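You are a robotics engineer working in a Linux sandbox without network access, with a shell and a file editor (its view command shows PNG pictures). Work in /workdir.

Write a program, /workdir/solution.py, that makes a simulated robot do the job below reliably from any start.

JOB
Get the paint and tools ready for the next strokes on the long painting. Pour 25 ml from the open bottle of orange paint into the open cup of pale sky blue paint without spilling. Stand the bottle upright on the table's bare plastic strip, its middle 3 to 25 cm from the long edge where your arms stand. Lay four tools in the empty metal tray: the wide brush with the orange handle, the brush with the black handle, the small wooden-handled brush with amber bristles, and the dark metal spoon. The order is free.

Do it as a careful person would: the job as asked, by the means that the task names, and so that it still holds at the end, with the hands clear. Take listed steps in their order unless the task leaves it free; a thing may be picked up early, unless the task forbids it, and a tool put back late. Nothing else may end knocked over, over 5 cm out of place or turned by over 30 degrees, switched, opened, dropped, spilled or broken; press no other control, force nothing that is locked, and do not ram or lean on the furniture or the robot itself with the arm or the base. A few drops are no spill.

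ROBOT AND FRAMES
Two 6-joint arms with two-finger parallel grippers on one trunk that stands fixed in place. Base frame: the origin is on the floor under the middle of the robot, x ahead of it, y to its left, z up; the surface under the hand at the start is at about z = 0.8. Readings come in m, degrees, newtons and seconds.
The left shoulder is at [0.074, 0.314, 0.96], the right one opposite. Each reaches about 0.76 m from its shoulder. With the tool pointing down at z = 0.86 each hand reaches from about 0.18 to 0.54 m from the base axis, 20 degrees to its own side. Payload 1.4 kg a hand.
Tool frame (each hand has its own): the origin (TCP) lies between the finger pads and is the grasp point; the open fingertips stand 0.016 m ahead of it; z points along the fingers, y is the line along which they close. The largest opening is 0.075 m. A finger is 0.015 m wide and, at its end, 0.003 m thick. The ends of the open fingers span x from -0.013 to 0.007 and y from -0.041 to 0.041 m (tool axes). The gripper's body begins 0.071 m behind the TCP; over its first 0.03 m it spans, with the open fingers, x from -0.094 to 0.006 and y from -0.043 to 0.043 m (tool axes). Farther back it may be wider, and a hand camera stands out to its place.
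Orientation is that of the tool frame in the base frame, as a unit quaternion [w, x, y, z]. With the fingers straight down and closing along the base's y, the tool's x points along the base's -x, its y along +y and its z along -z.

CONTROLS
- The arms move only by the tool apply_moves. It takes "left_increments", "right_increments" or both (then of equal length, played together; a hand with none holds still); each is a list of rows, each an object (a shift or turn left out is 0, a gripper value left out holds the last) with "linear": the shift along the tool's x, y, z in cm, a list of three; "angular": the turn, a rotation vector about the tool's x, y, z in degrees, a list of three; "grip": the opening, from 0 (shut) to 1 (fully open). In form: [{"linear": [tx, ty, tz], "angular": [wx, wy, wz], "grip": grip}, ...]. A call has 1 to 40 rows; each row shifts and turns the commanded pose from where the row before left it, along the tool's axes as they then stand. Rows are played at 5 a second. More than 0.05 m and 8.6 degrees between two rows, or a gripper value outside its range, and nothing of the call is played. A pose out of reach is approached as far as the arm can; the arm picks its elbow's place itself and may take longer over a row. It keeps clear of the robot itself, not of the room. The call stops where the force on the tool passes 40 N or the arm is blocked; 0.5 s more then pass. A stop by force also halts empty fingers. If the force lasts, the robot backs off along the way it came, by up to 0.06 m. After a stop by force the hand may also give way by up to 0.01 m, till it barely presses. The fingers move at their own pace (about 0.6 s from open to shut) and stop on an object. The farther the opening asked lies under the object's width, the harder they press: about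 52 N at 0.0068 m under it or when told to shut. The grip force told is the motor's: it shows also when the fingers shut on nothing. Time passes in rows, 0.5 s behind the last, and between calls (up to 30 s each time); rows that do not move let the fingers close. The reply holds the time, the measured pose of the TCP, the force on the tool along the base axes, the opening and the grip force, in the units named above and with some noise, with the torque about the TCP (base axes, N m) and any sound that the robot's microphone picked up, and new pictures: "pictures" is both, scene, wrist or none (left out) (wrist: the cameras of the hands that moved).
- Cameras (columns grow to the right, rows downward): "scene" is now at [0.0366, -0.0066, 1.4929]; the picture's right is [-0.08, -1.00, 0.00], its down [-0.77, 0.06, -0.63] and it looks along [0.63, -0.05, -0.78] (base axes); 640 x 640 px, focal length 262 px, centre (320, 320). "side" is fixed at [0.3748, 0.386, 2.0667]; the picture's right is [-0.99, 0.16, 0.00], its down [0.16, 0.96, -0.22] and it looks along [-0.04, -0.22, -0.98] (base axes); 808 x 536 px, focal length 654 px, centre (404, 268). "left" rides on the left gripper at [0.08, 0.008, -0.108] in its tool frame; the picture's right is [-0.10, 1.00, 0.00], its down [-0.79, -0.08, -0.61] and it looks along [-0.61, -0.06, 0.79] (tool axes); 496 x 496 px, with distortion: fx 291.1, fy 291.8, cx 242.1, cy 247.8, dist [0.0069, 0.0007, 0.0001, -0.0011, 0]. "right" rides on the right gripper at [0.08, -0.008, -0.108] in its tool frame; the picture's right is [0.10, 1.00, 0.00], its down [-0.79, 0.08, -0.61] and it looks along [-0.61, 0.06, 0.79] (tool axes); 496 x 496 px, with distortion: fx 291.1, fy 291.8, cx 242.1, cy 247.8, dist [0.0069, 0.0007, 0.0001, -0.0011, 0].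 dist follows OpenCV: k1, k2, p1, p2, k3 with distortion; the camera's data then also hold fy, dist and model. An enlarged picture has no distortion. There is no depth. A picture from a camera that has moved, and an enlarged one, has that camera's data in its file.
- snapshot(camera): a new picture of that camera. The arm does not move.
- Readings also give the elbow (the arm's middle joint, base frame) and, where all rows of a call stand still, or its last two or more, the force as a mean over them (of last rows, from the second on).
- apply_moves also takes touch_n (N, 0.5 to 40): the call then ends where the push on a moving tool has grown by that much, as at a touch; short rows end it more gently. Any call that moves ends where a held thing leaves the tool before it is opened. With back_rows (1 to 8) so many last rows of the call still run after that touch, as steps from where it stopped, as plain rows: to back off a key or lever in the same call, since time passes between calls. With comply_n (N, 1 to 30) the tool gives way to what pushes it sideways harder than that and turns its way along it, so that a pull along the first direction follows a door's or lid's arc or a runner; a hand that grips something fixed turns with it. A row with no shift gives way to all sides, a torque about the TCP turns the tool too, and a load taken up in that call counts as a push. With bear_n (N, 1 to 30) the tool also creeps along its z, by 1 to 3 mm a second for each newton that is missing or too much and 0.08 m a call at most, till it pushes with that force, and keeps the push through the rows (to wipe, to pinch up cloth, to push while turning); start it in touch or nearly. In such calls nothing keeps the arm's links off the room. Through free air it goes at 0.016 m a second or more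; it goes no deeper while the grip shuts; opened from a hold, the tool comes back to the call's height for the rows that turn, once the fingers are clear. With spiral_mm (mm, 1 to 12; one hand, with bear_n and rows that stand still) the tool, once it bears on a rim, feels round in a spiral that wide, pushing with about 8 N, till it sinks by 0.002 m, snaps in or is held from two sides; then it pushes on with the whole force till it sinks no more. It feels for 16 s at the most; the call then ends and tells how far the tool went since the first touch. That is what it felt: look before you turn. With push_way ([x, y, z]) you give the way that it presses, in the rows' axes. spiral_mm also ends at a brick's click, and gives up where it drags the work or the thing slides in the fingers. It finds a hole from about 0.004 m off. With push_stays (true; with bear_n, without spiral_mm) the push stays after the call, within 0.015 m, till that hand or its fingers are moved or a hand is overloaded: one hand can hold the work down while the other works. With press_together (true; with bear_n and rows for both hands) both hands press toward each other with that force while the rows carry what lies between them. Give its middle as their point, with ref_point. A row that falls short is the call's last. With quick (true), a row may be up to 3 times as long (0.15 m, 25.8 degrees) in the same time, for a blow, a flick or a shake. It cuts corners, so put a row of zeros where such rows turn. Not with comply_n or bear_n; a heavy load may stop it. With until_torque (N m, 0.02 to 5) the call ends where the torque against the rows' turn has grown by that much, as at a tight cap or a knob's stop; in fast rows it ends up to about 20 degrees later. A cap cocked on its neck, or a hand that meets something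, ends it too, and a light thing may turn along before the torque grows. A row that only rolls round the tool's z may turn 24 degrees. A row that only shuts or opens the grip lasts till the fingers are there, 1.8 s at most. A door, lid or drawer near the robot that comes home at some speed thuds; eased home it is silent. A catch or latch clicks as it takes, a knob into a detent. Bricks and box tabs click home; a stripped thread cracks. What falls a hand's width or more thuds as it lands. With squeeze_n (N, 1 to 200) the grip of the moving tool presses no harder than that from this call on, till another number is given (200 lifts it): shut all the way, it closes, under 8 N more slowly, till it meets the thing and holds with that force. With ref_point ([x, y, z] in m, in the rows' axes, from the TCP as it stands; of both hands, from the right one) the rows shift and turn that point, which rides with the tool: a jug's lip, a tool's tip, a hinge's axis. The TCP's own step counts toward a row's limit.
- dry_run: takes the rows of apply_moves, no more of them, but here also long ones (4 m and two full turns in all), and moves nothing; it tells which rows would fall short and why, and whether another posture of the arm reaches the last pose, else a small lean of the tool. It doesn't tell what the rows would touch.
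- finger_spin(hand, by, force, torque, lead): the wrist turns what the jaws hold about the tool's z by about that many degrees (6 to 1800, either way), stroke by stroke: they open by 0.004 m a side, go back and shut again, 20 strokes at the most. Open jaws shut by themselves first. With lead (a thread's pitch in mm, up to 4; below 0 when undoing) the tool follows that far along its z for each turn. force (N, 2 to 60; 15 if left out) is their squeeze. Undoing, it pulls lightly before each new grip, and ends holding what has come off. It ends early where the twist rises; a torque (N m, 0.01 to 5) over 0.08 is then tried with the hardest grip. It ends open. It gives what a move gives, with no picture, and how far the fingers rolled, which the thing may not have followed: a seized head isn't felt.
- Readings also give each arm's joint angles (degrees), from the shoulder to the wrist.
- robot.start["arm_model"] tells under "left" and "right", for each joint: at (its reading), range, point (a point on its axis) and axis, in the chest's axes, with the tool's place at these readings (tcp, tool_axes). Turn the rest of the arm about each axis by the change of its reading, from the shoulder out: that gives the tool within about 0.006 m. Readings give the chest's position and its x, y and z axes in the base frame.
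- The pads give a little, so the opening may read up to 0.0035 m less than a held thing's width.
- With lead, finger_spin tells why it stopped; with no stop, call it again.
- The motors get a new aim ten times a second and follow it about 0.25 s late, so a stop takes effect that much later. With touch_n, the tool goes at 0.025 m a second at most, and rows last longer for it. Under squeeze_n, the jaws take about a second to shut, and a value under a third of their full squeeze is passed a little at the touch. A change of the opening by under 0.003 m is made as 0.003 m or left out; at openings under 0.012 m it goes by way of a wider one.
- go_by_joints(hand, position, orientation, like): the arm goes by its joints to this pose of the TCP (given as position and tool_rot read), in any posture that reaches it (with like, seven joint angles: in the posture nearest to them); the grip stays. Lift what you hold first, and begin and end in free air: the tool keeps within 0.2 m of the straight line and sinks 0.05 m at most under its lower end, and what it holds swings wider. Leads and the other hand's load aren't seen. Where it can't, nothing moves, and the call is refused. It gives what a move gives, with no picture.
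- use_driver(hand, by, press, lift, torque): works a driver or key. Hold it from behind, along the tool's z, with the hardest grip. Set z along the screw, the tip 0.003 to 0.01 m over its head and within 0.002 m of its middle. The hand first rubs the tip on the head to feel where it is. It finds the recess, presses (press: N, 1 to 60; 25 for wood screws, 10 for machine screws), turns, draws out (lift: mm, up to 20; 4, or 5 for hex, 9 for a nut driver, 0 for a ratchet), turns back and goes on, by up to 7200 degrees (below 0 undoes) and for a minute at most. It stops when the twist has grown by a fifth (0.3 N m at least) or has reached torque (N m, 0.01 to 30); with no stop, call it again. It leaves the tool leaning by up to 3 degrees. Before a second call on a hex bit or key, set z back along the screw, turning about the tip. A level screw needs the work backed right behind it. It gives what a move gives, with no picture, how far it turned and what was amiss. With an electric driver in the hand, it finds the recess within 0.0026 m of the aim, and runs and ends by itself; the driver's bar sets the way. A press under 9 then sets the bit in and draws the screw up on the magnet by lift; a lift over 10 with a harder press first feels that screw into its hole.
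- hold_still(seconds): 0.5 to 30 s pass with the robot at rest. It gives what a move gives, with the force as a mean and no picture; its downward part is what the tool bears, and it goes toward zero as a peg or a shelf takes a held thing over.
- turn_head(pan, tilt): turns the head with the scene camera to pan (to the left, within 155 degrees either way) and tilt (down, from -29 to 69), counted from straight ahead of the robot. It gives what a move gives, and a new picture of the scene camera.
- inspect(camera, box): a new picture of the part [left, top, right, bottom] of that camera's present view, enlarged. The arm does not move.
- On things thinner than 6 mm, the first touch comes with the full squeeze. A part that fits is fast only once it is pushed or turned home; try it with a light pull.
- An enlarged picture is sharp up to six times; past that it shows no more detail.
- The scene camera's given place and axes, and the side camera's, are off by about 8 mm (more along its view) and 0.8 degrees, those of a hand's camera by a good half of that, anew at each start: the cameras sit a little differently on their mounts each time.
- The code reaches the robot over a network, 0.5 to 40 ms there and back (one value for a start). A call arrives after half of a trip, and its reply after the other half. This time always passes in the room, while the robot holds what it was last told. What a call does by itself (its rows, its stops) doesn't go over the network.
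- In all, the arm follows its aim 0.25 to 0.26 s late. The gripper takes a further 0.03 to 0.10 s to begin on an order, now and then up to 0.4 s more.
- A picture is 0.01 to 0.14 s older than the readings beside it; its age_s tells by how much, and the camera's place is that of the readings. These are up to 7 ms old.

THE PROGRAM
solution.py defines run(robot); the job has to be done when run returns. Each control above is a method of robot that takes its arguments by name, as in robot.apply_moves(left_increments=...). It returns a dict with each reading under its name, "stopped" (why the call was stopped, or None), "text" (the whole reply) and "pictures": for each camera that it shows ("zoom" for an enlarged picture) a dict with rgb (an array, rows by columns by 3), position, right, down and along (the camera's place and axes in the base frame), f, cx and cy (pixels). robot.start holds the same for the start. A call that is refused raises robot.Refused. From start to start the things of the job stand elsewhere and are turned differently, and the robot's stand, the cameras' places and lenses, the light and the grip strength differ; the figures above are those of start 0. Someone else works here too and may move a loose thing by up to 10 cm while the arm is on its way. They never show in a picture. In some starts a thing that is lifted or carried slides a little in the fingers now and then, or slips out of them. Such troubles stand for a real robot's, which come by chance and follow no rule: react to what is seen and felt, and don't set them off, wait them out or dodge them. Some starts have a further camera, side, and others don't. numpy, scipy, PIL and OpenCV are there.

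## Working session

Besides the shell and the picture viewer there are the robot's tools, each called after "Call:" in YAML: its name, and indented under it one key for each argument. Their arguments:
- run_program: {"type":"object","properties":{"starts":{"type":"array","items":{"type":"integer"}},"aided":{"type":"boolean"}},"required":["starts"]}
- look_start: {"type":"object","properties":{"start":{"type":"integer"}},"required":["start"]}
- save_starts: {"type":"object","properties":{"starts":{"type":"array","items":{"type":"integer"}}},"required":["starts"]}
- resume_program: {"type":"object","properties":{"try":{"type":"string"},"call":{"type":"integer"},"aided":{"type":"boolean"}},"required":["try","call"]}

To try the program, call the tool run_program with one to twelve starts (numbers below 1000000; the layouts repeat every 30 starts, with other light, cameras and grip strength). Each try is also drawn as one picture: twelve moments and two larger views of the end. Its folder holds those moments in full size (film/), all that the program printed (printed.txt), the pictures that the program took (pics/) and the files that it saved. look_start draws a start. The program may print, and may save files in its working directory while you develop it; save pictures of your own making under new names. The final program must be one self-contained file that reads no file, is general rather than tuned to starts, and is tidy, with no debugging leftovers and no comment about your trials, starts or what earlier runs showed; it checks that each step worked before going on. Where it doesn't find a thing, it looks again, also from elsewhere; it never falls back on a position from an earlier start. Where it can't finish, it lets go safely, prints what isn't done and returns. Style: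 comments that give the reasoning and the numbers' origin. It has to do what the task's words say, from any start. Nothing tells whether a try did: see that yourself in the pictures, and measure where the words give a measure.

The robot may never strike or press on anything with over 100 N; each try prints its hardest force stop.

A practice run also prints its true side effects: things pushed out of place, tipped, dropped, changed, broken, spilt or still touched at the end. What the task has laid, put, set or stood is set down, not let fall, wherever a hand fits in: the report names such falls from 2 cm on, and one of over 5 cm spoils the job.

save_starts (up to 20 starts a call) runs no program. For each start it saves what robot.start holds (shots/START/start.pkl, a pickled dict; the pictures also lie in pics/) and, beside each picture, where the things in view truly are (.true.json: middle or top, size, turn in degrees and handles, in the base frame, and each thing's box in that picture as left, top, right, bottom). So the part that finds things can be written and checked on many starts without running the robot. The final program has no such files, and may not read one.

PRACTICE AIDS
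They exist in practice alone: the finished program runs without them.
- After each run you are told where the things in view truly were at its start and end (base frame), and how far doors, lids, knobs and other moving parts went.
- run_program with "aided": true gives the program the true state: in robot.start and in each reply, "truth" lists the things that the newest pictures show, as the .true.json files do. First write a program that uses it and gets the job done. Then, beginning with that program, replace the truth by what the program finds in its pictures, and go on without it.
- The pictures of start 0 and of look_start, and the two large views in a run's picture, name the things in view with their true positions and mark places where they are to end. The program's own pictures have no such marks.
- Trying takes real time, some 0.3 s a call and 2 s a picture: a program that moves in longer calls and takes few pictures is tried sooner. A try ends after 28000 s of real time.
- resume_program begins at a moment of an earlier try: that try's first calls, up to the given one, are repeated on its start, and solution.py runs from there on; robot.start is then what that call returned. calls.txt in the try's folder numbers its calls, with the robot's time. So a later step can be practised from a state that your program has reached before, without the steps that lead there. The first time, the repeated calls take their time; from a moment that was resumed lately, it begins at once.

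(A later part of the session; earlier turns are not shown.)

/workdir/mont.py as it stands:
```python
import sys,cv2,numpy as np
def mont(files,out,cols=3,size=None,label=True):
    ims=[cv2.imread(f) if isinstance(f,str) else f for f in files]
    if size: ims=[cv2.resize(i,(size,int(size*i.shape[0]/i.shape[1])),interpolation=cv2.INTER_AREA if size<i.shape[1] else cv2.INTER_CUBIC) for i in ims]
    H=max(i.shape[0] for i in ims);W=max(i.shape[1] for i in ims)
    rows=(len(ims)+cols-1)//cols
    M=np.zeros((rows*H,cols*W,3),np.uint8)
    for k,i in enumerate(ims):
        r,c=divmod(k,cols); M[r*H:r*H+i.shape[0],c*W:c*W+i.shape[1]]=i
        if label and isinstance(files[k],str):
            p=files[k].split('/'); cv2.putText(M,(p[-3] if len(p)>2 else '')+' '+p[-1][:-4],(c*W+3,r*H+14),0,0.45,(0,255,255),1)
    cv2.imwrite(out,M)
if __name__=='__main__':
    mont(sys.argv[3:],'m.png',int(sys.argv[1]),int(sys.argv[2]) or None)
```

```bash
cd /workdir && cat src/c_view.py src/d_things.py
```

```text
# ---------------------------------------------------------------- pictures
def tones(rgb):
    """Log brightness, red over green and green over blue: light and colour cast only add to them."""
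    mix = np.array([[0.25, 1.5, 0.0], [0.25, -1.5, 1.5], [0.25, 0.0, -1.5]], np.float32)
    return np.log(np.asarray(rgb, np.float32) + 15) @ mix


def read_at(image, u):
    """The image at the pixels u (any shape, last axis column and row), and which of them lie in it."""
    flat = np.asarray(u, np.float32).reshape(-1, 2)
    padded = np.pad(flat, ((0, -len(flat) % 1024), (0, 0))).reshape(-1, 1024, 2)
    values = cv2.remap(image, padded, None, cv2.INTER_LINEAR, borderMode=cv2.BORDER_REPLICATE)
    values = values.reshape(-1, *image.shape[2:])[:len(flat)].reshape(*np.shape(u)[:-1], *image.shape[2:])
    return values, ((u >= 0) & (u <= np.array(image.shape[1::-1]) - 1)).all(-1)


def corners(low, high):
    return np.array([[x, y, z] for x in (low[0], high[0]) for y in (low[1], high[1]) for z in (low[2], high[2])])


def grid(*axes):
    return np.stack(np.meshgrid(*axes, indexing="ij"), -1)


def climb(score, start, steps):
    """The local maximum of score near start, and its height."""
    start = np.asarray(start, float)
    simplex = np.vstack([np.zeros(len(start)), np.eye(len(start))])
    best = minimize(lambda x: -score(start + x * steps), simplex[0], method="Nelder-Mead",
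                    options={"initial_simplex": simplex, "xatol": 0.02, "fatol": 1e-4, "maxfev": 500})
    return start + best.x * steps, -float(best.fun)


class View:
    """A picture with its camera.  The hand lenses distort by under a pixel, which is left out."""

    def __init__(self, picture):
        self.rgb = np.ascontiguousarray(picture["rgb"])
        self.eye = np.array(picture["position"], float)
        self.axes = np.array([picture["right"], picture["down"], picture["along"]], float)
        self.f, self.centre = float(picture["f"]), np.array([picture["cx"], picture["cy"]], float)
        self.tones = cv2.GaussianBlur(tones(self.rgb), (0, 0), 0.8)
        self.free = np.ones(self.rgb.shape[:2], np.float32)

    def pixel(self, points):
        d = (np.asarray(points) - self.eye) @ self.axes.T
        return self.centre + self.f * d[..., :2] / np.maximum(d[..., 2:], 1e-3)

    def hide(self, points, margin=12):
        """Leave out the part of the picture that a convex body covers."""
        hull = cv2.convexHull(np.clip(self.pixel(points), -2000, 2000).astype(np.int32))
        cv2.fillConvexPoly(self.free, hull, 0)
        cv2.polylines(self.free, [hull], True, 0, 2 * margin)

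    def read(self, points):
        """The tones seen at these points, and a weight that is 0 where they are out of sight."""
        u = self.pixel(points)
        values, inside = read_at(self.tones, u)
        return values, inside * read_at(self.free, u)[0]

    def box(self, points):
        """The part of the picture that holds these points."""
        u, (h, w) = self.pixel(points), self.rgb.shape[:2]
        low, high = np.clip(u.min(0), 0, [w - 24, h - 24]), np.clip(u.max(0), 24, [w, h])
        return [int(v) for v in (*low, *np.maximum(high, low + 24))]


class Mosaic:
    """Several enlarged parts of one camera's view, read like one picture."""

    def __init__(self, views):
        self.views, self.eye = views, views[0].eye

    def read(self, points):
        values, seen = np.zeros(points.shape, np.float32), np.zeros(points.shape[:-1], np.float32)
        for view in self.views:
            todo = seen == 0
            if todo.any():
                values[todo], seen[todo] = view.read(points[todo])
        return values, seen


def from_above(view, z):
    """The tones on a level plane, rows along XS and columns along YS; unseen cells get the usual tone."""
    fine = [np.repeat(axis, 2) + np.tile([-CELL / 4, CELL / 4], len(axis)) for axis in (XS, YS)]
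    values, seen = view.read(grid(*fine, [z])[:, :, 0])
    values[seen < 1] = np.median(values[seen == 1], axis=0)
    return cv2.resize(cv2.GaussianBlur(values, (0, 0), 0.7), (len(YS), len(XS)), interpolation=cv2.INTER_AREA)


# ---------------------------------------------------------------- the things
# All sizes and colours were measured in enlarged pictures.
CELL = 0.004
XS, YS = np.arange(0.17, 0.70, CELL), np.arange(-0.62, 0.66, CELL)      # where the arms can work
STRIP_RGB = (175, 153, 137)


class Tool:
    """A flat thing.  Its axis runs from its middle to its head; the arguments are in mm.

    outline: (place, half width); parts: (where it ends, colour); levels: height of its outline at
    tail and head; hold: a slim place near the centre of weight; lane: its place across the tray,
    such that the gaps between the four come out even.
    """

    def __init__(self, outline, parts, height, levels, hold, lane):
        self.along, self.half = np.array(outline).T / 1000
        self.ends, self.colours = np.array([p[0] for p in parts]) / 1000, tones([p[1] for p in parts])
        self.height, self.hold, self.lane = height / 1000, hold / 1000, lane / 1000
        self.width = 2 * np.interp(self.hold, self.along, self.half)
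        points = grid(np.arange(-0.13, 0.13, 0.003), np.arange(-0.036, 0.0361, 0.0015)).reshape(-1, 2)
        look, counts = self.paint(points, 0.002)
        level = np.interp(points[counts, 0], self.along[[0, -1]], np.array(levels) / 1000)
        self.points, self.look = np.column_stack([points[counts], level]), look[counts]
        steps = np.linspace(self.along[0] + 0.006, self.along[-1] - 0.012, 14)
        self.beads = np.column_stack([steps, np.interp(steps, self.along, self.half)])

    def paint(self, points, soft):
        """How it differs from the strip at these points of its own frame, and which lie within 9 mm of it."""
        a, b = points[..., 0], np.abs(points[..., 1])
        out = np.maximum(b - np.interp(a, self.along, self.half), np.abs(a) - self.along[-1])
        colour = self.colours[np.minimum(np.searchsorted(self.ends, a), len(self.ends) - 1)] - tones(STRIP_RGB)
        return colour * np.clip(0.5 - out / soft, 0, 1)[..., None].astype(np.float32), out < 0.009


TOOLS = {
    "wide brush": Tool([(-118, 4), (-112, 10), (-100, 13), (-80, 13), (-35, 9), (-25, 11), (3, 23), (118, 25)],
                       [(3, (225, 95, 25)), (46, (135, 105, 30)), (92, (180, 130, 65)), (118, (185, 160, 140))],
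                       height=18, levels=(9, 9), hold=-36, lane=21),
    "black brush": Tool([(-104, 4), (-96, 9.5), (5, 9.7), (65, 17), (104, 18)],
                        [(5, (45, 35, 30)), (65, (160, 95, 20)), (104, (135, 75, 40))],
                        height=21, levels=(12, 6), hold=-12, lane=-30),
    "small brush": Tool([(-82, 4), (-75, 9), (-55, 10.3), (-10, 8), (30, 13), (82, 14)],
                        [(30, (208, 160, 115)), (55, (170, 128, 75)), (82, (170, 90, 50))],
                        height=8, levels=(4, 4), hold=-8, lane=-66),
    "spoon": Tool([(-77, 2), (-62, 6.3), (-10, 3.5), (17, 2.8), (24, 12), (35, 18), (50, 19), (66, 14), (77, 4)],
                  [(17, (35, 25, 18)), (77, (50, 36, 24))],
                  height=11, levels=(1, 11), hold=-12, lane=62),
}


def placed(points, pose):
    """Points (along, across, up) of a thing on the table in the base frame; pose: one or many (x, y, yaw)."""
    pose = np.asarray(pose, float)[..., None, :]
    c, s, (a, b, up) = np.cos(np.radians(pose[..., 2])), np.sin(np.radians(pose[..., 2])), np.asarray(points).T
    x, y = pose[..., 0] + c * a - s * b, pose[..., 1] + s * a + c * b
    return np.stack([x, y, np.zeros_like(x) + TABLE + up], -1)


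def likeness(view, tool, pose, scale=1.0, every=1):
    """1 where the picture shows the tool's pattern at its usual contrast, less where little of it is in sight."""
    values, seen = view.read(placed(tool.points[::every] * scale, pose))
    w = (seen / (seen.sum(-1, keepdims=True) + 1e-6))[..., None]
    a, b = (x - (w * x).sum(-2, keepdims=True) for x in (values, tool.look[::every]))
    agree = 2 * (w * a * b).sum((-1, -2)) / ((w * (a * a + b * b)).sum((-1, -2)) + 1e-4)
    return agree * np.minimum(1, seen.mean(-1) / 0.4)


def peaks(scores, count, apart):
    """Indices of the highest places of a map of scores."""
    scores = scores.copy()
    for _ in range(count):
        i, j = np.unravel_index(scores.argmax(), scores.shape)
        scores[max(0, i - apart):i + apart + 1, max(0, j - apart):j + apart + 1] = -np.inf
        yield i, j


def rough_places(table, paint, reach, yaws):
    """The three best (x, y, yaw) of a flat pattern: likeness() at every cell at once, by correlation."""
    layers, squares = cv2.split(table), (table**2).sum(-1)
    offsets, scores = grid(*[np.arange(-round(reach / CELL), round(reach / CELL) + 1) * CELL] * 2), []
    for yaw in yaws:
        look, counts = paint(offsets @ rot(UP, yaw)[:2, :2], 0.007)
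        look, w = (look - look[counts].mean(0)) * counts[..., None], counts.astype(np.float32)
        spread = cv2.filter2D(squares, -1, w) - (cv2.filter2D(table, -1, w)**2).sum(-1) / w.sum()
        common = sum(cv2.filter2D(layer, -1, part) for layer, part in zip(layers, cv2.split(look)))
        scores.append(2 * common / (spread + (look**2).sum()))
    which = np.argmax(scores, 0)
    best = np.max(scores, 0)
    return [(np.array([XS[i], YS[j], yaws[which[i, j]]]), best[i, j]) for i, j in peaks(best, 3, 8)]


def find_tool(view, table, tool):
    fits = [climb(lambda x: likeness(view, tool, x), guess, np.array([0.003, 0.003, 3]))
            for guess, _ in rough_places(table, tool.paint, 0.13, np.arange(-180, 180, 7.5))]
    return max(fits, key=lambda fit: fit[1])


def spot_tool(view, tool, guess, reach):
    """The tool near guess in a hand's picture, and its likeness.

    The hand's height is some mm off, so the scale is fitted too; the pose is right at the place to hold.
    """
    shifts = np.linspace(-reach, reach, 2 * round(reach / 0.005) + 1)
    near = guess + grid(shifts, shifts, np.arange(-12, 13, 4)).reshape(-1, 3)
    start = near[likeness(view, tool, near, every=11).argmax()]
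    fit, score = climb(lambda x: likeness(view, tool, x[:3], x[3], every=2) - (x[3] - 1)**2, (*start, 1),
                       np.array([0.003, 0.003, 2, 0.03]))
    return np.array([*(fit[:2] + (fit[3] - 1) * tool.hold * heading(fit[2])[:2]), fit[2]]), score


TRAY_RIM, TRAY_FLOOR, TRAY_HEIGHT = np.array([0.1525, 0.1075]), np.array([0.133, 0.088]), 0.022


def paint_tray(points, soft):
    """The tray's walls are a darker band between its floor and the table."""
    out = (np.abs(points) - TRAY_RIM).max(-1)
    band = np.clip(0.5 + (0.008 - np.abs(out + 0.009)) / soft, 0, 1)
    return (band[..., None] * [-0.25, 0, 0]).astype(np.float32), (out > -0.034) & (out < 0.012)


def fit_tray(view, guess, reach=0.036):
    """The pose near guess at which most of the rim, a thin bright line, shows, and how much (0 to 1).

    The camera's error makes the tray look up to 7 % too large or small, so opposite sides are
    searched for separately and then paired.
    """
    shifts, best = np.arange(-reach, reach, 0.001), (guess, 0.0)
    apart = np.abs(shifts[:, None] - shifts)
    for yaw in guess[2] + np.arange(-8, 8.1, 0.5):
        middle, score = at(guess, TABLE + TRAY_HEIGHT), 0.0
        for axis in (0, 1):
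            out, along = heading(yaw + 90 * axis), heading(yaw + 90 * axis + 90)
            a, b = grid(shifts, np.linspace(-0.7, 0.7, 20) * TRAY_RIM[1 - axis]).transpose(2, 0, 1)[..., None]
            shown = []
            for side in (-1, 1):
                bright = view.read(at(guess, middle[2]) + (a + side * (TRAY_RIM[axis] - 0.002)) * out + b * along)[0][..., 0]
                ridge = bright - np.maximum(np.roll(bright, 4, 0), np.roll(bright, -4, 0))
                ridge[:4] = ridge[-4:] = 0
                shown.append(np.tanh(ridge.clip(0) / 0.08).mean(1))
            pairs = (shown[0][:, None] + shown[1]) * (apart < 0.14 * TRAY_RIM[axis])
            i, j = next(peaks(pairs, 1, 0))
            middle, score = middle + out * (shifts[i] + shifts[j]) / 2, score + pairs[i, j] / 4
        if score > best[1]:
            best = np.array([*middle[:2], yaw]), score
    return best


def find_tray(view, table):
    fits = [fit_tray(view, guess) for guess, _ in rough_places(table, paint_tray, 0.2, np.arange(-90, 90, 5.0))]
    return max(fits, key=lambda fit: fit[1])


class Round:
    """An upright round thing.  body: (height, radius) at the foot and top of its part of one colour,
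    in mm; sign: the mix of tones that is about 1 higher on that part than beside it."""

    def __init__(self, body, sign, hue, leeway, radius, height):
        self.body, self.sign, self.hue, self.leeway = np.array(body) / 1000, np.array(sign), hue, leeway
        self.radius, self.height = radius / 1000, height / 1000

    def likeness(self, view, xy, gap, strip=None):
        """Contrast along its outline: both flanks and the near half of its foot."""
        (z0, r0), (z1, r1) = self.body
        t, arc = np.linspace(0.1, 1, 7), np.linspace(-75, 75, 7)
        angle = np.radians(np.concatenate([t * 0 + 90, t * 0 - 90, arc]))
        t = np.concatenate([t, t, arc * 0])
        angle = angle + np.arctan2(view.eye[1] - xy[..., 1:], view.eye[0] - xy[..., :1])
        out = np.stack([np.cos(angle), np.sin(angle), angle * 0], -1)
        edge = out * (r0 + t * (r1 - r0))[:, None] + (TABLE + z0 + t * (z1 - z0))[:, None] * UP
        edge[..., :2] += xy[..., None, :]
        ray = (edge - view.eye) / np.linalg.norm(edge - view.eye, axis=-1, keepdims=True)
        out -= ray * (out * ray).sum(-1, keepdims=True)
        out *= gap / np.linalg.norm(out, axis=-1, keepdims=True)
        (inner, seen), (outer, also) = view.read(edge - out), view.read(edge + out)
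        score = np.tanh((inner - outer) @ self.sign)
        if strip is not None:             # tells it from other things of its shape
            core = view.read(np.concatenate([xy, np.zeros_like(xy[..., :1]) + TABLE], -1)[..., None, :] + t[:4, None] * z1 * UP)[0]
            off = np.median(np.linalg.norm((core - strip)[..., 1:] - self.hue, axis=-1), axis=-1, keepdims=True)
            score = score * np.clip(2 - off / self.leeway, 0, 1)
        return (score * seen * also).sum(-1) / np.maximum((seen * also).sum(-1), 0.6 * len(t))

    def fit(self, view, guess, strip=None):
        xy, _ = climb(lambda x: self.likeness(view, x, 0.004), guess, np.full(2, 0.003))
        xy, _ = climb(lambda x: self.likeness(view, x, 0.001), xy, np.full(2, 0.001))
        return xy, float(self.likeness(view, xy, 0.003, strip))

    def find(self, view, strip):
        scores = self.likeness(view, grid(XS, YS), 0.004, strip)
        return max((self.fit(view, (XS[i], YS[j]), strip) for i, j in peaks(scores, 3, 8)), key=lambda fit: fit[1])


BOTTLE = Round([(2, 29), (60, 29.5)], (0, 2.0, 0), hue=(1.05, 0.74), leeway=0.3, radius=30, height=158)
CUP = Round([(2, 24.5), (60, 33)], (7, -1.5, -3), hue=(-0.39, -0.25), leeway=0.08, radius=40, height=94)


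def find_cap(view, strip):
    """Likely places of the bottle's nozzle cap: a white 40 mm disc, brighter than nearly all around it."""
    level = from_above(view, TABLE + 0.022)
    bright, steps = np.ascontiguousarray(level[..., 0]), []
    for angle in range(0, 360, 24):
        inner, outer = (cv2.warpAffine(bright, np.column_stack([np.eye(2), heading(angle)[:2] * r / CELL]),
                                       bright.shape[::-1], borderMode=cv2.BORDER_REPLICATE) for r in (0.014, 0.025))
        steps.append(inner - outer)
    white = np.linalg.norm((level - strip)[..., 1:] - (-0.11, -0.09), axis=-1) < 0.08
    scores = np.percentile(steps, 25, axis=0) * white
    return [np.array([XS[i], YS[j]]) for i, j in peaks(scores, 4, 8) if scores[i, j] > 0.06]
```

```bash
cd /workdir && cat src/e_plan.py src/f_job.py; cat dev/log.py dev/e_tools.py dev/data.py; cat build py
```

```text
# ---------------------------------------------------------------- keeping clear of things
# A finger's sections, measured in pictures of the hand: (z, least x, thickness) in the tool frame.
FINGER = [(0.016, -0.010, 0.003), (0.0, -0.022, 0.008), (-0.020, -0.040, 0.014),
          (-0.040, -0.056, 0.022), (-0.055, -0.080, 0.033), (-0.062, -0.097, 0.037)]


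def finger_points(opening, side):
    return np.array([(x, side * (opening / 2 + y), z) for z, least, thick in FINGER
                     for x in np.linspace(least, 0.007, 4) for y in (0, thick)])


def hand_points(opening):
    """Points on the fingers, the body, the motor and the camera, in the tool frame."""
    body = grid(np.linspace(-0.094, 0.006, 4), np.linspace(-1, 1, 5) * (opening / 2 + 0.037), [-0.071, -0.1])
    motor = [np.array([-0.044, 0, z]) + 0.035 * heading(a) for z in (-0.13, -0.17, -0.21) for a in range(0, 360, 45)]
    camera = grid([0.04, 0.075, 0.106], [-0.025, 0.025], [-0.095, -0.13])
    return np.vstack([finger_points(opening, 1), finger_points(opening, -1), body.reshape(-1, 3), motor, camera.reshape(-1, 3)])


def gaps(points, posts):
    """Distance from the points to each post.  A post is an upright cylinder: (x, y, radius, top)."""
    aside = np.hypot(points[:, None, 0] - posts[:, 0], points[:, None, 1] - posts[:, 1]) - posts[:, 2]
    above = points[:, None, 2] - posts[:, 3]
    return np.where((aside > 0) & (above > 0), np.hypot(aside, above), np.maximum(aside, above)).min(0)


def tool_posts(tool, pose):
    centres = placed(np.outer(tool.beads[:, 0], [1, 0, 0]), pose)
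    return np.column_stack([centres[:, :2], tool.beads[:, 1], centres[:, 2] + tool.height])


def tray_posts(pose):
    rim = grid(np.linspace(-1, 1, 21), np.linspace(-1, 1, 15), [0]).reshape(-1, 3)
    rim = placed(rim[np.abs(rim).max(1) == 1] * [*(TRAY_RIM - 0.008), 0], pose)
    return np.column_stack([rim[:, :2], np.tile([0.008, TABLE + TRAY_HEIGHT], (len(rim), 1))])


def joint_path(corners_q, side, step, turn):
    """Poses along straight joint moves, at most step metres and turn degrees apart."""
    poses = []
    for q0, q1 in zip(corners_q, corners_q[1:]):
        probe = [pose_for(q0 + (q1 - q0) * t, side) for t in np.linspace(0, 1, 5)]
        need = max(max(np.linalg.norm(b[0] - a[0]) / step, np.linalg.norm(turn_of(b[1] @ a[1].T)) / turn)
                   for a, b in zip(probe, probe[1:]))
        n = math.ceil(4 * need - 1e-6)
        poses += [pose_for(q0 + (q1 - q0) * k / n, side) for k in range(1, n + 1)]
    return poses


def nearest_joints(p, R, side):
    """Joints for (p, R); where it is out of reach, for a pose a little nearer or leaning more."""
    inward = heading(bearing(arm_base(side) - p))
    q = next(q for q in (joints_for(p + back * inward, R, side) for back in np.arange(0, 0.4, 0.004)) if q is not None)
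    return np.clip(q, LOW + 3, HIGH - 3)


def route(start, end, side, points, posts, step, turn):
    """The lowest way from start to end that keeps the points (tool frame) clear of the posts and the table.

    Returns its poses and the metres of clearance that it lacks.
    """
    def clearances(pose):
        world = points @ pose[1].T + pose[0]
        return np.append(gaps(world, posts), world[:, 2].min() - TABLE)

    # 3 cm covers the errors of the head camera and the arm; next to the ends, no nearer than they are.
    wanted = np.minimum(0.03, np.minimum(clearances(start), clearances(end)) - 0.003)
    options = []
    for height in (0.0, 0.89, 0.93, 0.97, 1.01, 1.06, 1.11):
        for back in (0.0, 0.07, 0.14):
            ends = [nearest_joints(*pose, side) for pose in (start, end)]
            over = []
            for p, R in (start, end):
                out = at(p - arm_base(side), 0)
                inward = out * min(back, max(0, np.linalg.norm(out) - 0.24)) / np.linalg.norm(out)
                over.append(nearest_joints(at(p, max(p[2], height)) - inward, R, side))
            poses = joint_path([ends[0], *over, ends[1]], side, step, turn)[:-1] + [end]
            lack = max(0.0, max((wanted - clearances(pose)).max() for pose in poses))
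            if lack == 0:
                return poses, lack
            options.append((poses, lack))
    return min(options, key=lambda option: option[1])


# ---------------------------------------------------------------- how to take a tool and where to lay it
def opening_for(tool):
    return tool.width + 0.028             # 14 mm a side: twice the error that is left after two looks


def grasp_pose(tool, pose, flip, lean):
    """The fingertips on the table, either side of the place to hold."""
    R = tool_axes(pose[2] + flip, lean)
    tips = placed([(tool.hold, 0, 0)], pose)[0]
    return tips - 0.016 * R[:, 2] * [0.5, 0.5, 1] + 0.007 * math.sin(math.radians(max(lean, 0))) * UP, R


def laying_pose(tool, slot, flip, lean, roll):
    """The same hold with the tool at slot; rolling it about its own axis buys reach."""
    p, R = grasp_pose(tool, slot, flip, lean)
    axis, tilt = placed([(tool.hold, 0, 0.004)], slot)[0], rot(heading(slot[2]), roll)
    return axis + tilt @ (p - axis) + 0.002 * UP, tilt @ R


def slots(tool, tray, neighbours):
    """Places on the tray's floor as (merit, (x, y, yaw)): its own lane, with even gaps to what lies there."""
    # The spoon's lane is on the side of the left arm, the only one that reaches the spoon.
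    yaw = tray[2] + (0 if heading(tray[2] + 90) @ (arm_base(1) - at(tray, 0)) > 0 else 180)
    spare = TRAY_FLOOR[0] - tool.along[-1] - 0.016
    options = []
    for turn in (0, 180):
        for along in np.unique(np.linspace(-1, 1, 5) * max(spare, 0)):
            for across in np.arange(-0.076, 0.077, 0.004):
                slot = np.array([*placed([(along, across, 0)], (*tray[:2], yaw))[0, :2], yaw + turn])
                gap = TRAY_FLOOR[1] - abs(across) - tool.half.max()
                if len(neighbours):
                    own = tool_posts(tool, slot)
                    between = np.linalg.norm(own[:, None, :2] - neighbours[:, :2], axis=-1) - own[:, 2:3] - neighbours[:, 2]
                    gap = min(gap, between.min())
                if TRAY_FLOOR[1] - abs(across) > tool.half.max():
                    options.append((300 * min(gap, 0.008) + 60 * min(gap, 0.016) - 90 * abs(across - tool.lane), slot))
    return sorted(options, key=lambda option: -option[0])


def comfort(p, R, side, rise):
    """Degrees left to the joints' stops at this pose, and a little above it; the elbow's count half."""
    least = 99.0
    for q in (joints_for(p, R, side), joints_for(p + rise * UP, R, side)):
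        if q is None:
            return -99.0
        least = min(least, (q - LOW).min(), (HIGH - q).min(), q[2] / 2)
    return least


def plan_tool(tool, pose, tray, posts, neighbours):
    """The best (merit, clearance, side, flip, lean, slot, roll), or None if no hand can do it."""
    places, points, best = slots(tool, tray, neighbours), hand_points(opening_for(tool)), None
    for side in (1, -1):
        for flip in (0, 180):
            for lean in (-10, 0, 10, 20, 30):      # at 40 degrees the camera would touch the tools
                p, R = grasp_pose(tool, pose, flip, lean)
                ease = comfort(p, R, side, 0.05)
                if ease < 6:
                    continue
                clear = min(gaps(points @ R.T + p + rise * UP, posts).min() for rise in (0, 0.04, 0.08))
                merit = 400 * min(clear, 0.008) + 100 * min(clear, 0.025) + 0.15 * min(ease, 18) - 0.03 * abs(lean - 12)
                for worth, slot in places:
                    if best is not None and merit + worth + 2.7 < best[0]:
                        break
                    for roll in (0, -10, 10, -20, 20):
                        ease = comfort(*laying_pose(tool, slot, flip, lean, roll), side, 0.05)
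                        total = merit + worth + 0.15 * min(ease, 18) - 0.07 * abs(roll)
                        if ease >= 6 and (best is None or total > best[0]):
                            best = (total, clear, side, flip, lean, slot, roll)
    return best


# ---------------------------------------------------------------- the job
class Setback(Exception):
    """A step didn't work out; the job looks again and goes on from what it sees."""


class Job:
    def __init__(self, robot):
        self.robot = robot
        self.hands = {1: Hand(robot, "left"), -1: Hand(robot, "right")}
        self.tools, self.tray, self.bottle, self.cup, self.cap = {}, None, None, None, None

    # ---- looking
    def zoom(self, camera, whole, points):
        return View(self.robot.inspect(camera=camera, box=whole.box(points))["pictures"]["zoom"])

    def survey(self, pan=5, tilt=58):
        """Where everything is, from the head camera with both arms parked."""
        self.whole = View(self.robot.turn_head(pan=pan, tilt=tilt)["pictures"]["scene"])
        view = Mosaic([self.zoom("scene", self.whole, corners((0.18, y0, TABLE), (0.66, y1, TABLE)))
                       for y0, y1 in ((-0.2, 0.22), (0.19, 0.62), (-0.6, -0.17))])
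        table = from_above(view, TABLE + 0.008)
        self.strip = np.median(table[(XS > 0.33) & (XS < 0.48)].reshape(-1, 3), axis=0)
        self.scores = {}

        def sure(fit, least):
            self.scores[len(self.scores)] = round(fit[1], 2)
            return fit[0] if fit[1] > least else None

        self.tray = sure(find_tray(view, from_above(view, TABLE + 0.015)), 0.7)
        self.bottle = sure(BOTTLE.find(view, self.strip), 0.6)
        self.cup = sure(CUP.find(view, self.strip), 0.6)
        self.tools = {name: sure(find_tool(view, table, tool), 0.68) for name, tool in TOOLS.items()}
        self.cap = None
        known = self.posts()
        self.cap = next((xy for xy in find_cap(view, self.strip) if gaps(at(xy, TABLE)[None], known).min() > 0.035
                         and not self.in_tray(xy)), None)

    def hand_view(self, hand):
        view = View(self.robot.snapshot(camera=hand.name)["pictures"][hand.name])
        for part in (finger_points(hand.width, 1), finger_points(hand.width, -1),
                     corners((-0.09, -0.07, -0.058), (0.006, 0.07, -0.075))):
            view.hide(part @ hand.R.T + hand.p)
        return view

    def in_tray(self, points, inset=0.0):
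        if self.tray is None:
            return False
        local = (np.atleast_2d(points)[:, :2] - self.tray[:2]) @ rot(UP, self.tray[2])[:2, :2]
        return bool((np.abs(local) < TRAY_RIM - inset).all())

    def is_laid(self, name):
        pose = self.tools[name]
        return pose is not None and self.in_tray(placed(np.outer(TOOLS[name].along[[0, -1]], [1, 0, 0]), pose), 0.004)

    def posts(self, but=()):
        """All that stands or lies on the table, as posts."""
        posts = [np.array([[0.95, y, 0.27, 0.92] for y in np.arange(-0.3, 0.5, 0.1)])]
        posts += [tool_posts(TOOLS[name], pose) for name, pose in self.tools.items() if pose is not None and name not in but]
        for name, xy, radius, height in (("bottle", self.bottle, BOTTLE.radius, BOTTLE.height),
                                         ("cup", self.cup, CUP.radius, CUP.height), ("cap", self.cap, 0.021, 0.057)):
            if xy is not None and name not in but:
                posts.append([[*xy, radius, TABLE + height]])
        if self.tray is not None and "tray" not in but:
            posts.append(tray_posts(self.tray))
        return np.vstack(posts)

    # ---- moving
    def travel(self, hand, p, R, load=None, but=(), **options):
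        """To a pose by the lowest clear way; load: points of a held thing in the tool frame."""
        points = hand_points(max(hand.width, options.get("opening", 0)))
        pace = (0.035, 6.5)
        if load is not None:
            points, pace = np.vstack([points, load]), (0.02, 4.0)
        poses, lack = route(hand.goal, (p, R), hand.side, points, self.posts(but), *pace)
        if lack > 0.012:
            raise Setback(f"no clear way for the {hand.name} hand")
        if not hand.play(poses, **options):
            raise Setback(hand.stopped)

    def park(self, hand):
        """Beside the table, out of the head camera's way."""
        yaw = 70 * hand.side
        self.travel(hand, at(arm_base(hand.side) + 0.24 * heading(yaw), 1.0), tool_axes(yaw, 15))

    # ---- the tools
    def plan(self, name):
        neighbours = [tool_posts(TOOLS[other], pose) for other, pose in self.tools.items()
                      if other != name and pose is not None and self.in_tray(pose)]
        return plan_tool(TOOLS[name], self.tools[name], self.tray, self.posts(but=[name]),
                         np.vstack([np.zeros((0, 4)), *neighbours]))

    def lay(self, name, plan):
        tool, (_, _, side, flip, lean, slot, roll) = TOOLS[name], plan
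        hand, pose = self.hands[side], self.tools[name]
        for rise, reach, more_lean in ((0.085, 0.06, max(0, 18 - lean)), (0.035, 0.02, 0)):
            p, R = grasp_pose(tool, pose, flip, lean + more_lean)
            if rise > 0.05:
                self.travel(hand, p + rise * UP, R, opening=0.075)
            else:
                hand.move(p + rise * UP, R, opening=opening_for(tool))
            hand.settle(0.004)
            self.note('look', name, pose, rise)
            pose, score = spot_tool(self.hand_view(hand), tool, pose, reach)
            self.note('spot', name, pose, score)
            if score < 0.55:
                raise Setback(f"the {name} isn't where it was")
        p, R = grasp_pose(tool, pose, flip, lean)
        hand.move(p + 0.035 * UP, R)
        hand.settle()
        if not hand.touch_down(p[2] - 0.03):
            raise Setback("the fingers didn't meet the table")
        self.note('touch', name, pose, hand.p - p)
        hand.move(hand.goal[0] + 0.004 * UP)
        hand.grip(0)
        self.note('grip', name, pose, hand.width)
        load = (placed([(a, b * w, up) for a, w in tool.beads for b in (-1, 1) for up in (0, tool.height)], pose) - p) @ R
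        hand.move(p + 0.05 * UP, step=0.012)
        self.note('lift', name, pose, hand.width)
        offset = at(pose - self.tools[name], 0)
        p, R = laying_pose(tool, slot, flip, lean, roll)
        self.travel(hand, p + offset + 0.05 * UP, R, load, but=[name])
        hand.settle()
        self.note('over', name, slot, offset)
        self.hand_view(hand)
        self.zoom("scene", self.whole, corners((*(self.tray[:2] - 0.19), TABLE), (*(self.tray[:2] + 0.19), TABLE)))
        hand.move(hand.goal[0] - 0.012 * UP)
        hand.touch_down(p[2] - 0.03)
        self.note('down', name, slot, hand.p - p - offset)
        hand.move(hand.goal[0] + 0.004 * UP)
        hand.grip(tool.width + 0.014)
        hand.move(hand.goal[0] + 0.06 * UP)
        self.note('laid', name, slot, 0)
        self.tools[name] = slot
        self.park(hand)

# ---- development only
import json as _json, time as _time
class Logged:
    def __init__(s,robot):
        s._r=robot; s.start=robot.start; s.Refused=robot.Refused; s.n=0; s.tag=''; s.f=open('log.jsonl','w'); s.last=robot.start; s._w('start',{},robot.start)
    def _w(s,m,k,r):
        d={'n':s.n,'m':m,'tag':s.tag,'k':{a:b for a,b in k.items() if 'incre' not in a},'pics':list(r.get('pictures',{}))}
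        d.update({a:b for a,b in r.items() if a not in ('pictures','text','arm_model')})
        s.f.write(_json.dumps(d,default=lambda o:o.tolist())+'\n'); s.f.flush()
    def __getattr__(s,m):
        def call(**k):
            r=getattr(s._r,m)(**k); s.n+=1; s._w(m,k,r); s.last={**s.last,**r}; return r
        return call
    def truth(s,name):
        return next((t for t in s.last.get('truth',[]) if name in t['name']),None)
_K={'wide brush':'wide orange','black brush':'black mop','small brush':'small amber','spoon':'old spoon'}
def _note(s,what,name,pose,x):
    t=s.robot.truth(_K[name]); s.robot.tag=what+' '+name; o=''
    if t: o='true-pose %s yaw %.1f z %.3f tilt %s'%(((np.array(t['centre'][:2])-pose[:2])*1000).round(0),wrap(t['yaw']+180*(name=='spoon')-pose[2]),t['centre'][2],t['tilt'])
    print('%5.1f'%s.robot.last['time'],what,name,np.round(x,4),o,file=_F,flush=True)
Job.note=_note
def run(robot):
    global _F; _F=open('notes.txt','w')
    robot=Logged(robot); j=Job(robot)
    for h in j.hands.values():
        h.move(at(h.p,1.0),step=0.03); j.park(h)
    for name in TOOLS:
        robot.tag='survey'; j.survey(); print(j.scores,j.cap,file=_F)
        plan=j.plan(name); print(plan,file=_F)
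        j.lay(name,plan)
    robot.tag='survey'; j.survey(); print(j.scores,[j.is_laid(n) for n in TOOLS],file=_F,flush=True)
import sys,json,glob,os,numpy as np,cv2
sys.path[:0]=['/workdir','/workdir/dev']
from mont import mont
np.set_printoptions(precision=4,suppress=True,linewidth=200)
def load(f):
    j=json.load(open(f+'.json')); p={k:(np.array(v) if isinstance(v,list) else v) for k,v in j.items()}; p['rgb']=np.ascontiguousarray(cv2.imread(f+'.png')[...,::-1]); return p
def log(run): return [json.loads(l) for l in open(run+'/log.jsonl')]
def pics(run):
    """(log entry, camera, file stem) for each picture the program took"""
    L=[e for e in log(run) if e['pics'] and e['m']!='start']; F=sorted(f[:-4] for f in glob.glob(run+'/pics/*.png') if '/000_' not in f)
    nums=sorted({f.split('/')[-1].split('_')[0] for f in F},key=int); out=[]
    assert len(nums)==len(L),(len(nums),len(L))
    for n,e in zip(nums,L):
        for c in e['pics']: out.append((e,c,f'{run}/pics/{n}_{c}'))
    return out
NAME=dict(bottle='orange squeeze bottle',cup='sky blue paint cup',wide='wide orange brush',black='black mop brush',small='small amber brush',spoon='old spoon',tray='metal drip tray',cap='orange nozzle cap',strip='bare front strip')
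def truth(e): return {k:t for t in e.get('truth',[]) for k,n in NAME.items() if t['name']==n}
def lib(*parts):
    ns={}
    exec(compile('\n'.join(open(f).read() for f in sorted(glob.glob('/workdir/src/*.py')) if not parts or os.path.basename(f)[0] in parts),'lib','exec'),ns); return ns
def show(ims,cols,size=None): mont([np.ascontiguousarray(np.clip(i,0,255).astype('u1')[...,::-1]) if i.ndim==3 else cv2.cvtColor(np.clip(i,0,255).astype('u1'),cv2.COLOR_GRAY2BGR) for i in ims],'/workdir/m.png',cols,size)
#!/bin/bash
cd /workdir; cat src/*.py dev/log.py dev/$1.py > solution.py; python3 -c "import solution"
#!/bin/bash
rm -f /workdir/m.png; cd /workdir; PYTHONPATH=/workdir/dev:$PYTHONPATH exec python3 "$@"
```

```bash
cd /workdir && ls dev runs runs/012_start16 runs/013_start16 && cat dev/feas.py && cat /tmp/c1.py && cat /tmp/v1.py
```

```text
dev:
arm0.py
data.py
e_survey.py
e_tools.py
exp0.py
exp1.py
exp2.py
exp3.py
exp4.py
exp5.py
feas.py
fing.py
kin0.py
log.py
tp.pkl

runs:
003_start1
004_start1
005_start1
006_start1
007_start1
008_start1
009_start1
010_start1
010_start14
010_start15
010_start16
010_start2
010_start5
010_start7
010_start9
011_start1
012_start16
013_start16
014_start0
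014_start3
015_start10
015_start12
015_start17
015_start20
015_start23
015_start26
015_start28
015_start29
015_start4
015_start6
016_start0
017_start0

runs/012_start16:
calls.txt
film
film.png
pics
printed.txt
solution.py

runs/013_start16:
calls.txt
film
film.png
pics
printed.txt
solution.py
from kin0 import *
LO=np.array([-148,-88,2,-88,2,-118]);HI=np.array([173,118,175,88,178,118])
def margin(p,R,side):
    q=ik(p,R,side)
    if q is None: return -99
    return min(np.min(q-LO),np.min(HI-q))
def grip_pts(w):
    P=[]
    for z,x0,t in ((0.016,-0.01,0.003),(0,-0.022,0.008),(-0.02,-0.04,0.014),(-0.04,-0.056,0.022),(-0.055,-0.08,0.033),(-0.062,-0.097,0.037)):
        for x in np.linspace(x0,0.008,5):
            for y in (w/2,w/2+t):
                P+=[(x,y,z),(x,-y,z)]
    for x in np.linspace(-0.094,0.006,5):
        for y in np.linspace(-w/2-0.037,w/2+0.037,7):
            for z in (-0.071,-0.09): P.append((x,y,z))
    for z in (-0.11,-0.14,-0.17,-0.2):
        for a in range(0,360,45): P.append((-0.044+0.035*math.cos(math.radians(a)),0.035*math.sin(math.radians(a)),z))
    for x in (0.07,0.10):
        for y in (-0.02,0.02):
            for z in (-0.10,-0.135): P.append((x,y,z))
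    return np.array(P)
def pose(cup,psi,sig,tau,lean=69,hg=0.085,clear=0.03):
    R0=tool_R(psi-sig,lean); u=np.array([math.cos(math.radians(psi)),math.sin(math.radians(psi)),0]); v=np.cross(UP,u)
    T=rot(v,tau); lip=np.array([cup[0],cup[1],0.894+clear])-0.01*u
    return lip-T@(UP*(0.158-hg)+0.018*u-0.012*R0[:,2]),T@R0
if __name__=='__main__':
  G=grip_pts(0.06)
  for cup in [(0.45,0.21),(0.594,0.293)]:
    print(cup,' cols sigma',list(range(15,-91,-15)))
    for psi in range(-45,-121,-15):
        s=''
        for sig in range(15,-91,-15):
            m=99;c=1
            for tau in (45,60,70,80):
                p,R=pose(cup,psi,sig,tau); m=min(m,margin(p,R,1))
                if tau>=60:
                    X=G@R.T+p; d=np.hypot(np.maximum(np.hypot(X[:,0]-cup[0],X[:,1]-cup[1])-0.04,0),np.maximum(X[:,2]-0.894,0)); c=min(c,d.min())
            s+=f' {m:4.0f}/{c*1000:<3.0f}'
        print(f'{psi:5d}',s)
from data import *
globals().update(lib())
def ring(view,c,r,angles):
    a=np.radians(np.asarray(angles)+bearing(view.eye-c)); return c+r*np.stack([np.cos(a),np.sin(a),a*0],-1)
def step(view,c,r,angles,gap):
    return view.read(ring(view,c,r-gap,angles))[0]-view.read(ring(view,c,r+gap,angles))[0]
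A=np.arange(0,360,6.); FAR=np.arange(100,261,4.); NEAR=np.arange(-65,66,4.)
res=[]
for run in sorted(glob.glob('runs/01[45]_*')):
    P=pics(run); M=Mosaic([View(load(f)) for e,c,f in P if c=='zoom']); T=truth(P[0][0])
    tb=from_above(M,0.808); strip=np.median(tb[(XS>0.33)&(XS<0.48)].reshape(-1,3),0)
    xy,_=CUP.find(M,strip); v=M.views[2] if xy[1]>0.2 else M.views[1]
    foot=at(xy,0.8); d=(foot-v.eye)/np.linalg.norm(foot-v.eye)
    def rim(x):
        c=at(x,0.8935)+d*x[2]; b=[v.read(ring(v,c,0.0388+g,A))[0][:,0] for g in (-0.002,0,0.002)]
        return np.tanh((b[1]-(b[0]+b[2])/2)/0.1).mean()
    G=[np.array([*(xy+g[:2]),g[2]]) for g in grid(np.arange(-6,7,1.5)/1000,np.arange(-6,7,1.5)/1000,np.arange(-40,41,10)/1000).reshape(-1,3)]
    x,s=climb(rim,max(G,key=rim),np.array([.001,.001,.005])); base=at(x,0.8)+d*x[2]
    def surf(y): c=base+UP*y[0]; return np.tanh(step(v,c,y[1],FAR,0.0008)[:,0]/0.2).mean()+np.tanh(step(v,c,y[1],NEAR,0.0008)[:,0]/0.2).mean()
    y,s2=climb(surf,max(grid(np.arange(0.05,0.075,0.001),np.arange(0.03,0.037,0.001)).reshape(-1,2),key=surf),np.array([.001,.001]))
    def ft(y): return np.tanh(step(v,base+UP*y[0],y[1],np.arange(-75,76,5.),0.0008)@CUP.sign/2).mean()
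    z,s3=climb(ft,(0.001,0.0245),np.array([.001,.001]))
    bxy,_=BOTTLE.find(M,strip); vb=M.views[2]
    def bs(y): c=at(y[2:],0.8+y[0]); return np.tanh(step(vb,c,y[1],FAR,0.0008)[:,2]/0.3).mean()+np.tanh(step(vb,c,y[1],NEAR,0.0008)[:,2]/0.3).mean()
    h=max(np.arange(0.04,0.135,0.001),key=lambda h:bs([h,0.0285,*bxy])); b,s4=climb(lambda y:bs([y[0],y[1],*(bxy+y[2]*heading(bearing(bxy-vb.eye[:2])+90)[:2])]),(h,0.0285,0),np.array([.001,.001,.001]))
    print(run[9:].ljust(8),'rim %.2f range %5.1f | level %.1f r %.2f (%.2f) | foot %.1f %.1f | bottle h %.1f r %.2f (%.2f)'%(s,x[2]*1000,*(y*1000),s2,*(z*1000),b[0]*1000,b[1]*1000*(1+x[2]/0.78),s4))
from data import *
import sys
run=sys.argv[1]; P=pics(run)
F=[f+'.png' for e,c,f in P if e['tag'].split(' ')[0] in sys.argv[2].split(',')]
mont(F,'m.png',int(sys.argv[3]),int(sys.argv[4]))
```

View /workdir/start0/pics/000_scene.png

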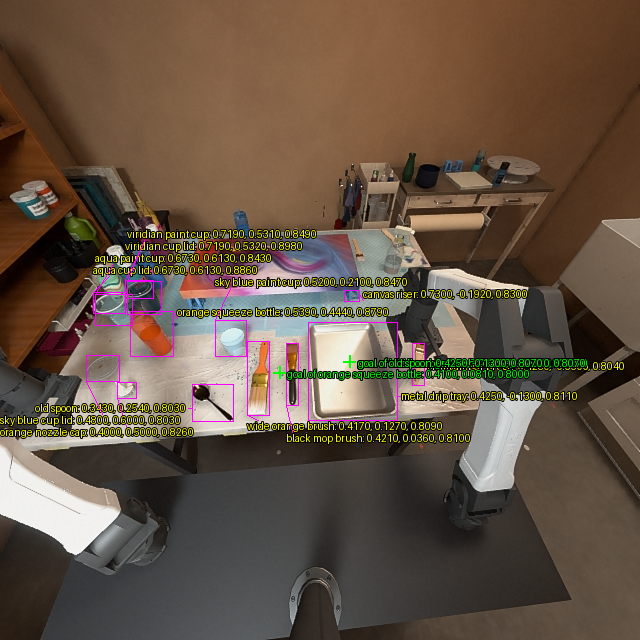

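```bash
cd /workdir && cat dev/exp4.py; echo ------; cat dev/exp5.py; cat runs/012_start16/printed.txt | head -40; cat runs/013_start16/printed.txt | head -40; ls runs/013_start16/pics | head -50
```

```text
def pose(cup,psi,sig,tau,lean=69,hg=0.085,clear=0.03):
    R0=tool_R(psi-sig,lean); u=np.array([math.cos(math.radians(psi)),math.sin(math.radians(psi)),0]); v=np.cross(UP,u)
    T=rot(v,tau); lip=np.array([cup[0],cup[1],0.894+clear])-0.012*u
    return lip-T@(UP*(0.158-hg)+0.018*u-0.012*R0[:,2]),T@R0
def run(robot):
    th={t['name']:t for t in robot.start['truth']}
    sc=robot.start['pictures']['scene']
    L=Arm(robot,'left');Rr=Arm(robot,'right')
    b=np.array(th['orange squeeze bottle']['centre']);c=np.array(th['sky blue paint cup']['centre'])
    Rr.go([0.4,-0.3,0.98],tool_R(0,20))
    Ro=tool_R(70,62); Po=np.array([c[0]-0.07,c[1]-0.2,0.97])
    ro=Rr.go(Po,Ro,pictures='wrist')['pictures']['right']
    yaw=math.degrees(math.atan2(b[1]-0.3,b[0]-0.06)); R=tool_R(yaw,69); g=np.array([b[0],b[1],0.885])+0.012*R[:,2]
    L.go(L.p+UP*0.09,L.R)
    L.go(g-0.1*R[:,2]+UP*0.06,R)
    L.go(g-0.09*R[:,2],R); L.settle(g-0.09*R[:,2],R)
    L.go(g,R,step=0.01); L.settle(g,R)
    r=L.play([(L.cp,L.cR)]*6,grip=0,squeeze_n=30,pictures='wrist')
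    L.go(g+UP*0.08,R,step=0.015)
    psi,sig=-85,-30
    p,R=pose(c,psi,sig,30); L.go(p+UP*0.06,R,ang=3)
    p,R=pose(c,psi,sig,55); L.go(p+UP*0.015,R,ang=3,step=0.01); L.settle(p,R,pictures='both')
    zoom(robot,'right',ro,c+UP*0.03,200)
    off=L.cp-p; dR=L.cR@R.T
    for tau in range(58,80,2):
        p,R=pose(c,psi,sig,tau); L.go(p+off,dR@R,ang=1); r=robot.hold_still(seconds=1)
        t=[x for x in r['truth'] if 'squeeze' in x['name']][0]
        print(tau,t['centre'],t['tilt'],((L.p-p)*1000).round(),rvec(L.R@R.T).round(1))
        zoom(robot,'right',ro,c+UP*0.03,200)
    zoom(robot,'scene',sc,c+UP*0.03,140);robot.snapshot(camera='left')
    for i in range(3):
        robot.hold_still(seconds=3); zoom(robot,'right',ro,c+UP*0.03,200)
    p,R=pose(c,psi,sig,50); L.go(p+off,R,ang=3);zoom(robot,'right',ro,c+UP*0.03,200);zoom(robot,'scene',sc,c+UP*0.03,140)
------
def run(robot):
    L=Arm(robot,'left'); c=np.array([0.52,0.26,0.847])
    ro=robot.snapshot(camera='right')['pictures']['right']
    u=np.array([math.cos(math.radians(-85)),math.sin(math.radians(-85)),0]); v=np.cross(UP,u)
    lip=np.array([0.52,0.272,0.92])
    for i in range(12):
        T=rot(v,1); L.go(lip+T@(L.cp-lip),T@L.cR,ang=1); r=robot.hold_still(seconds=0.5)
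        t=[x for x in r['truth'] if 'squeeze' in x['name']][0]
        print(r['time'],t['centre'],t['tilt'],round(math.degrees(math.acos((L.R@tool_R(0,69).T@UP)[2])),1))
        zoom(robot,'right',ro,c+UP*0.04,170)
    for i in range(4):
        robot.hold_still(seconds=2); zoom(robot,'right',ro,c+UP*0.04,170)
    robot.snapshot(camera='left')
    T=rot(v,-25); L.go(lip+T@(L.cp-lip),T@L.cR,ang=3);zoom(robot,'right',ro,c+UP*0.04,170)
    sc=robot.snapshot(camera='scene')['pictures']['scene'];zoom(robot,'scene',sc,c+UP*0.03,140)
58 [0.511, 0.349, 0.895] 56 [-0.  2. -2.] [0.1 0.4 0. ]
60 [0.511, 0.35, 0.896] 58 [ 0.  1. -4.] [ 0.   0.2 -0. ]
62 [0.511, 0.35, 0.897] 59 [ 0.  1. -5.] [-0.3  0.2 -0. ]
64 [0.509, 0.35, 0.9] 61 [-1.  0. -6.] [-0.3  0.7 -0.1]
66 [0.509, 0.349, 0.901] 63 [-1. -1. -7.] [-0.9  0.6 -0. ]
68 [0.509, 0.35, 0.904] 65 [-2. -1. -6.] [-0.6  0.9 -0.3]
70 [0.509, 0.35, 0.906] 67 [-2. -1. -6.] [-0.5  0.6 -0.2]
72 [0.509, 0.35, 0.909] 69 [-2. -1. -6.] [-0.5  0.5 -0.2]
74 [0.509, 0.35, 0.913] 71 [-1. -2. -5.] [-0.7  0.5 -0.1]
76 [0.51, 0.35, 0.916] 73 [-0. -2. -5.] [-0.7  0.5 -0.1]
78 [0.511, 0.35, 0.918] 75 [ 0. -1. -6.] [-0.7  0.4 -0.2]
59.6 [0.511, 0.35, 0.919] 76 78.4
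61.6 [0.511, 0.35, 0.92] 77 79.1
63.3 [0.511, 0.35, 0.922] 78 80.2
65.0 [0.511, 0.35, 0.923] 79 81.2
67.0 [0.511, 0.35, 0.925] 80 82.2
68.7 [0.512, 0.351, 0.927] 81 83.2
70.6 [0.513, 0.35, 0.929] 82 84.5
72.4 [0.512, 0.35, 0.931] 83 85.5
74.3 [0.512, 0.35, 0.933] 84 86.5
76.2 [0.513, 0.351, 0.934] 85 87.5
78.2 [0.514, 0.35, 0.936] 86 88.3
80.1 [0.514, 0.35, 0.937] 87 89.4
060_right.json
060_right.png
064_zoom.json
064_zoom.png
067_zoom.json
067_zoom.png
070_zoom.json
070_zoom.png
074_zoom.json
074_zoom.png
077_zoom.json
077_zoom.png
080_zoom.json
080_zoom.png
084_zoom.json
084_zoom.png
087_zoom.json
087_zoom.png
090_zoom.json
090_zoom.png
094_zoom.json
094_zoom.png
097_zoom.json
097_zoom.png
100_zoom.json
100_zoom.png
103_zoom.json
103_zoom.png
105_zoom.json
105_zoom.png
108_zoom.json
108_zoom.png
110_zoom.json
110_zoom.png
111_left.json
111_left.png
113_zoom.json
113_zoom.png
114_scene.json
114_scene.png
115_zoom.json
115_zoom.png
```

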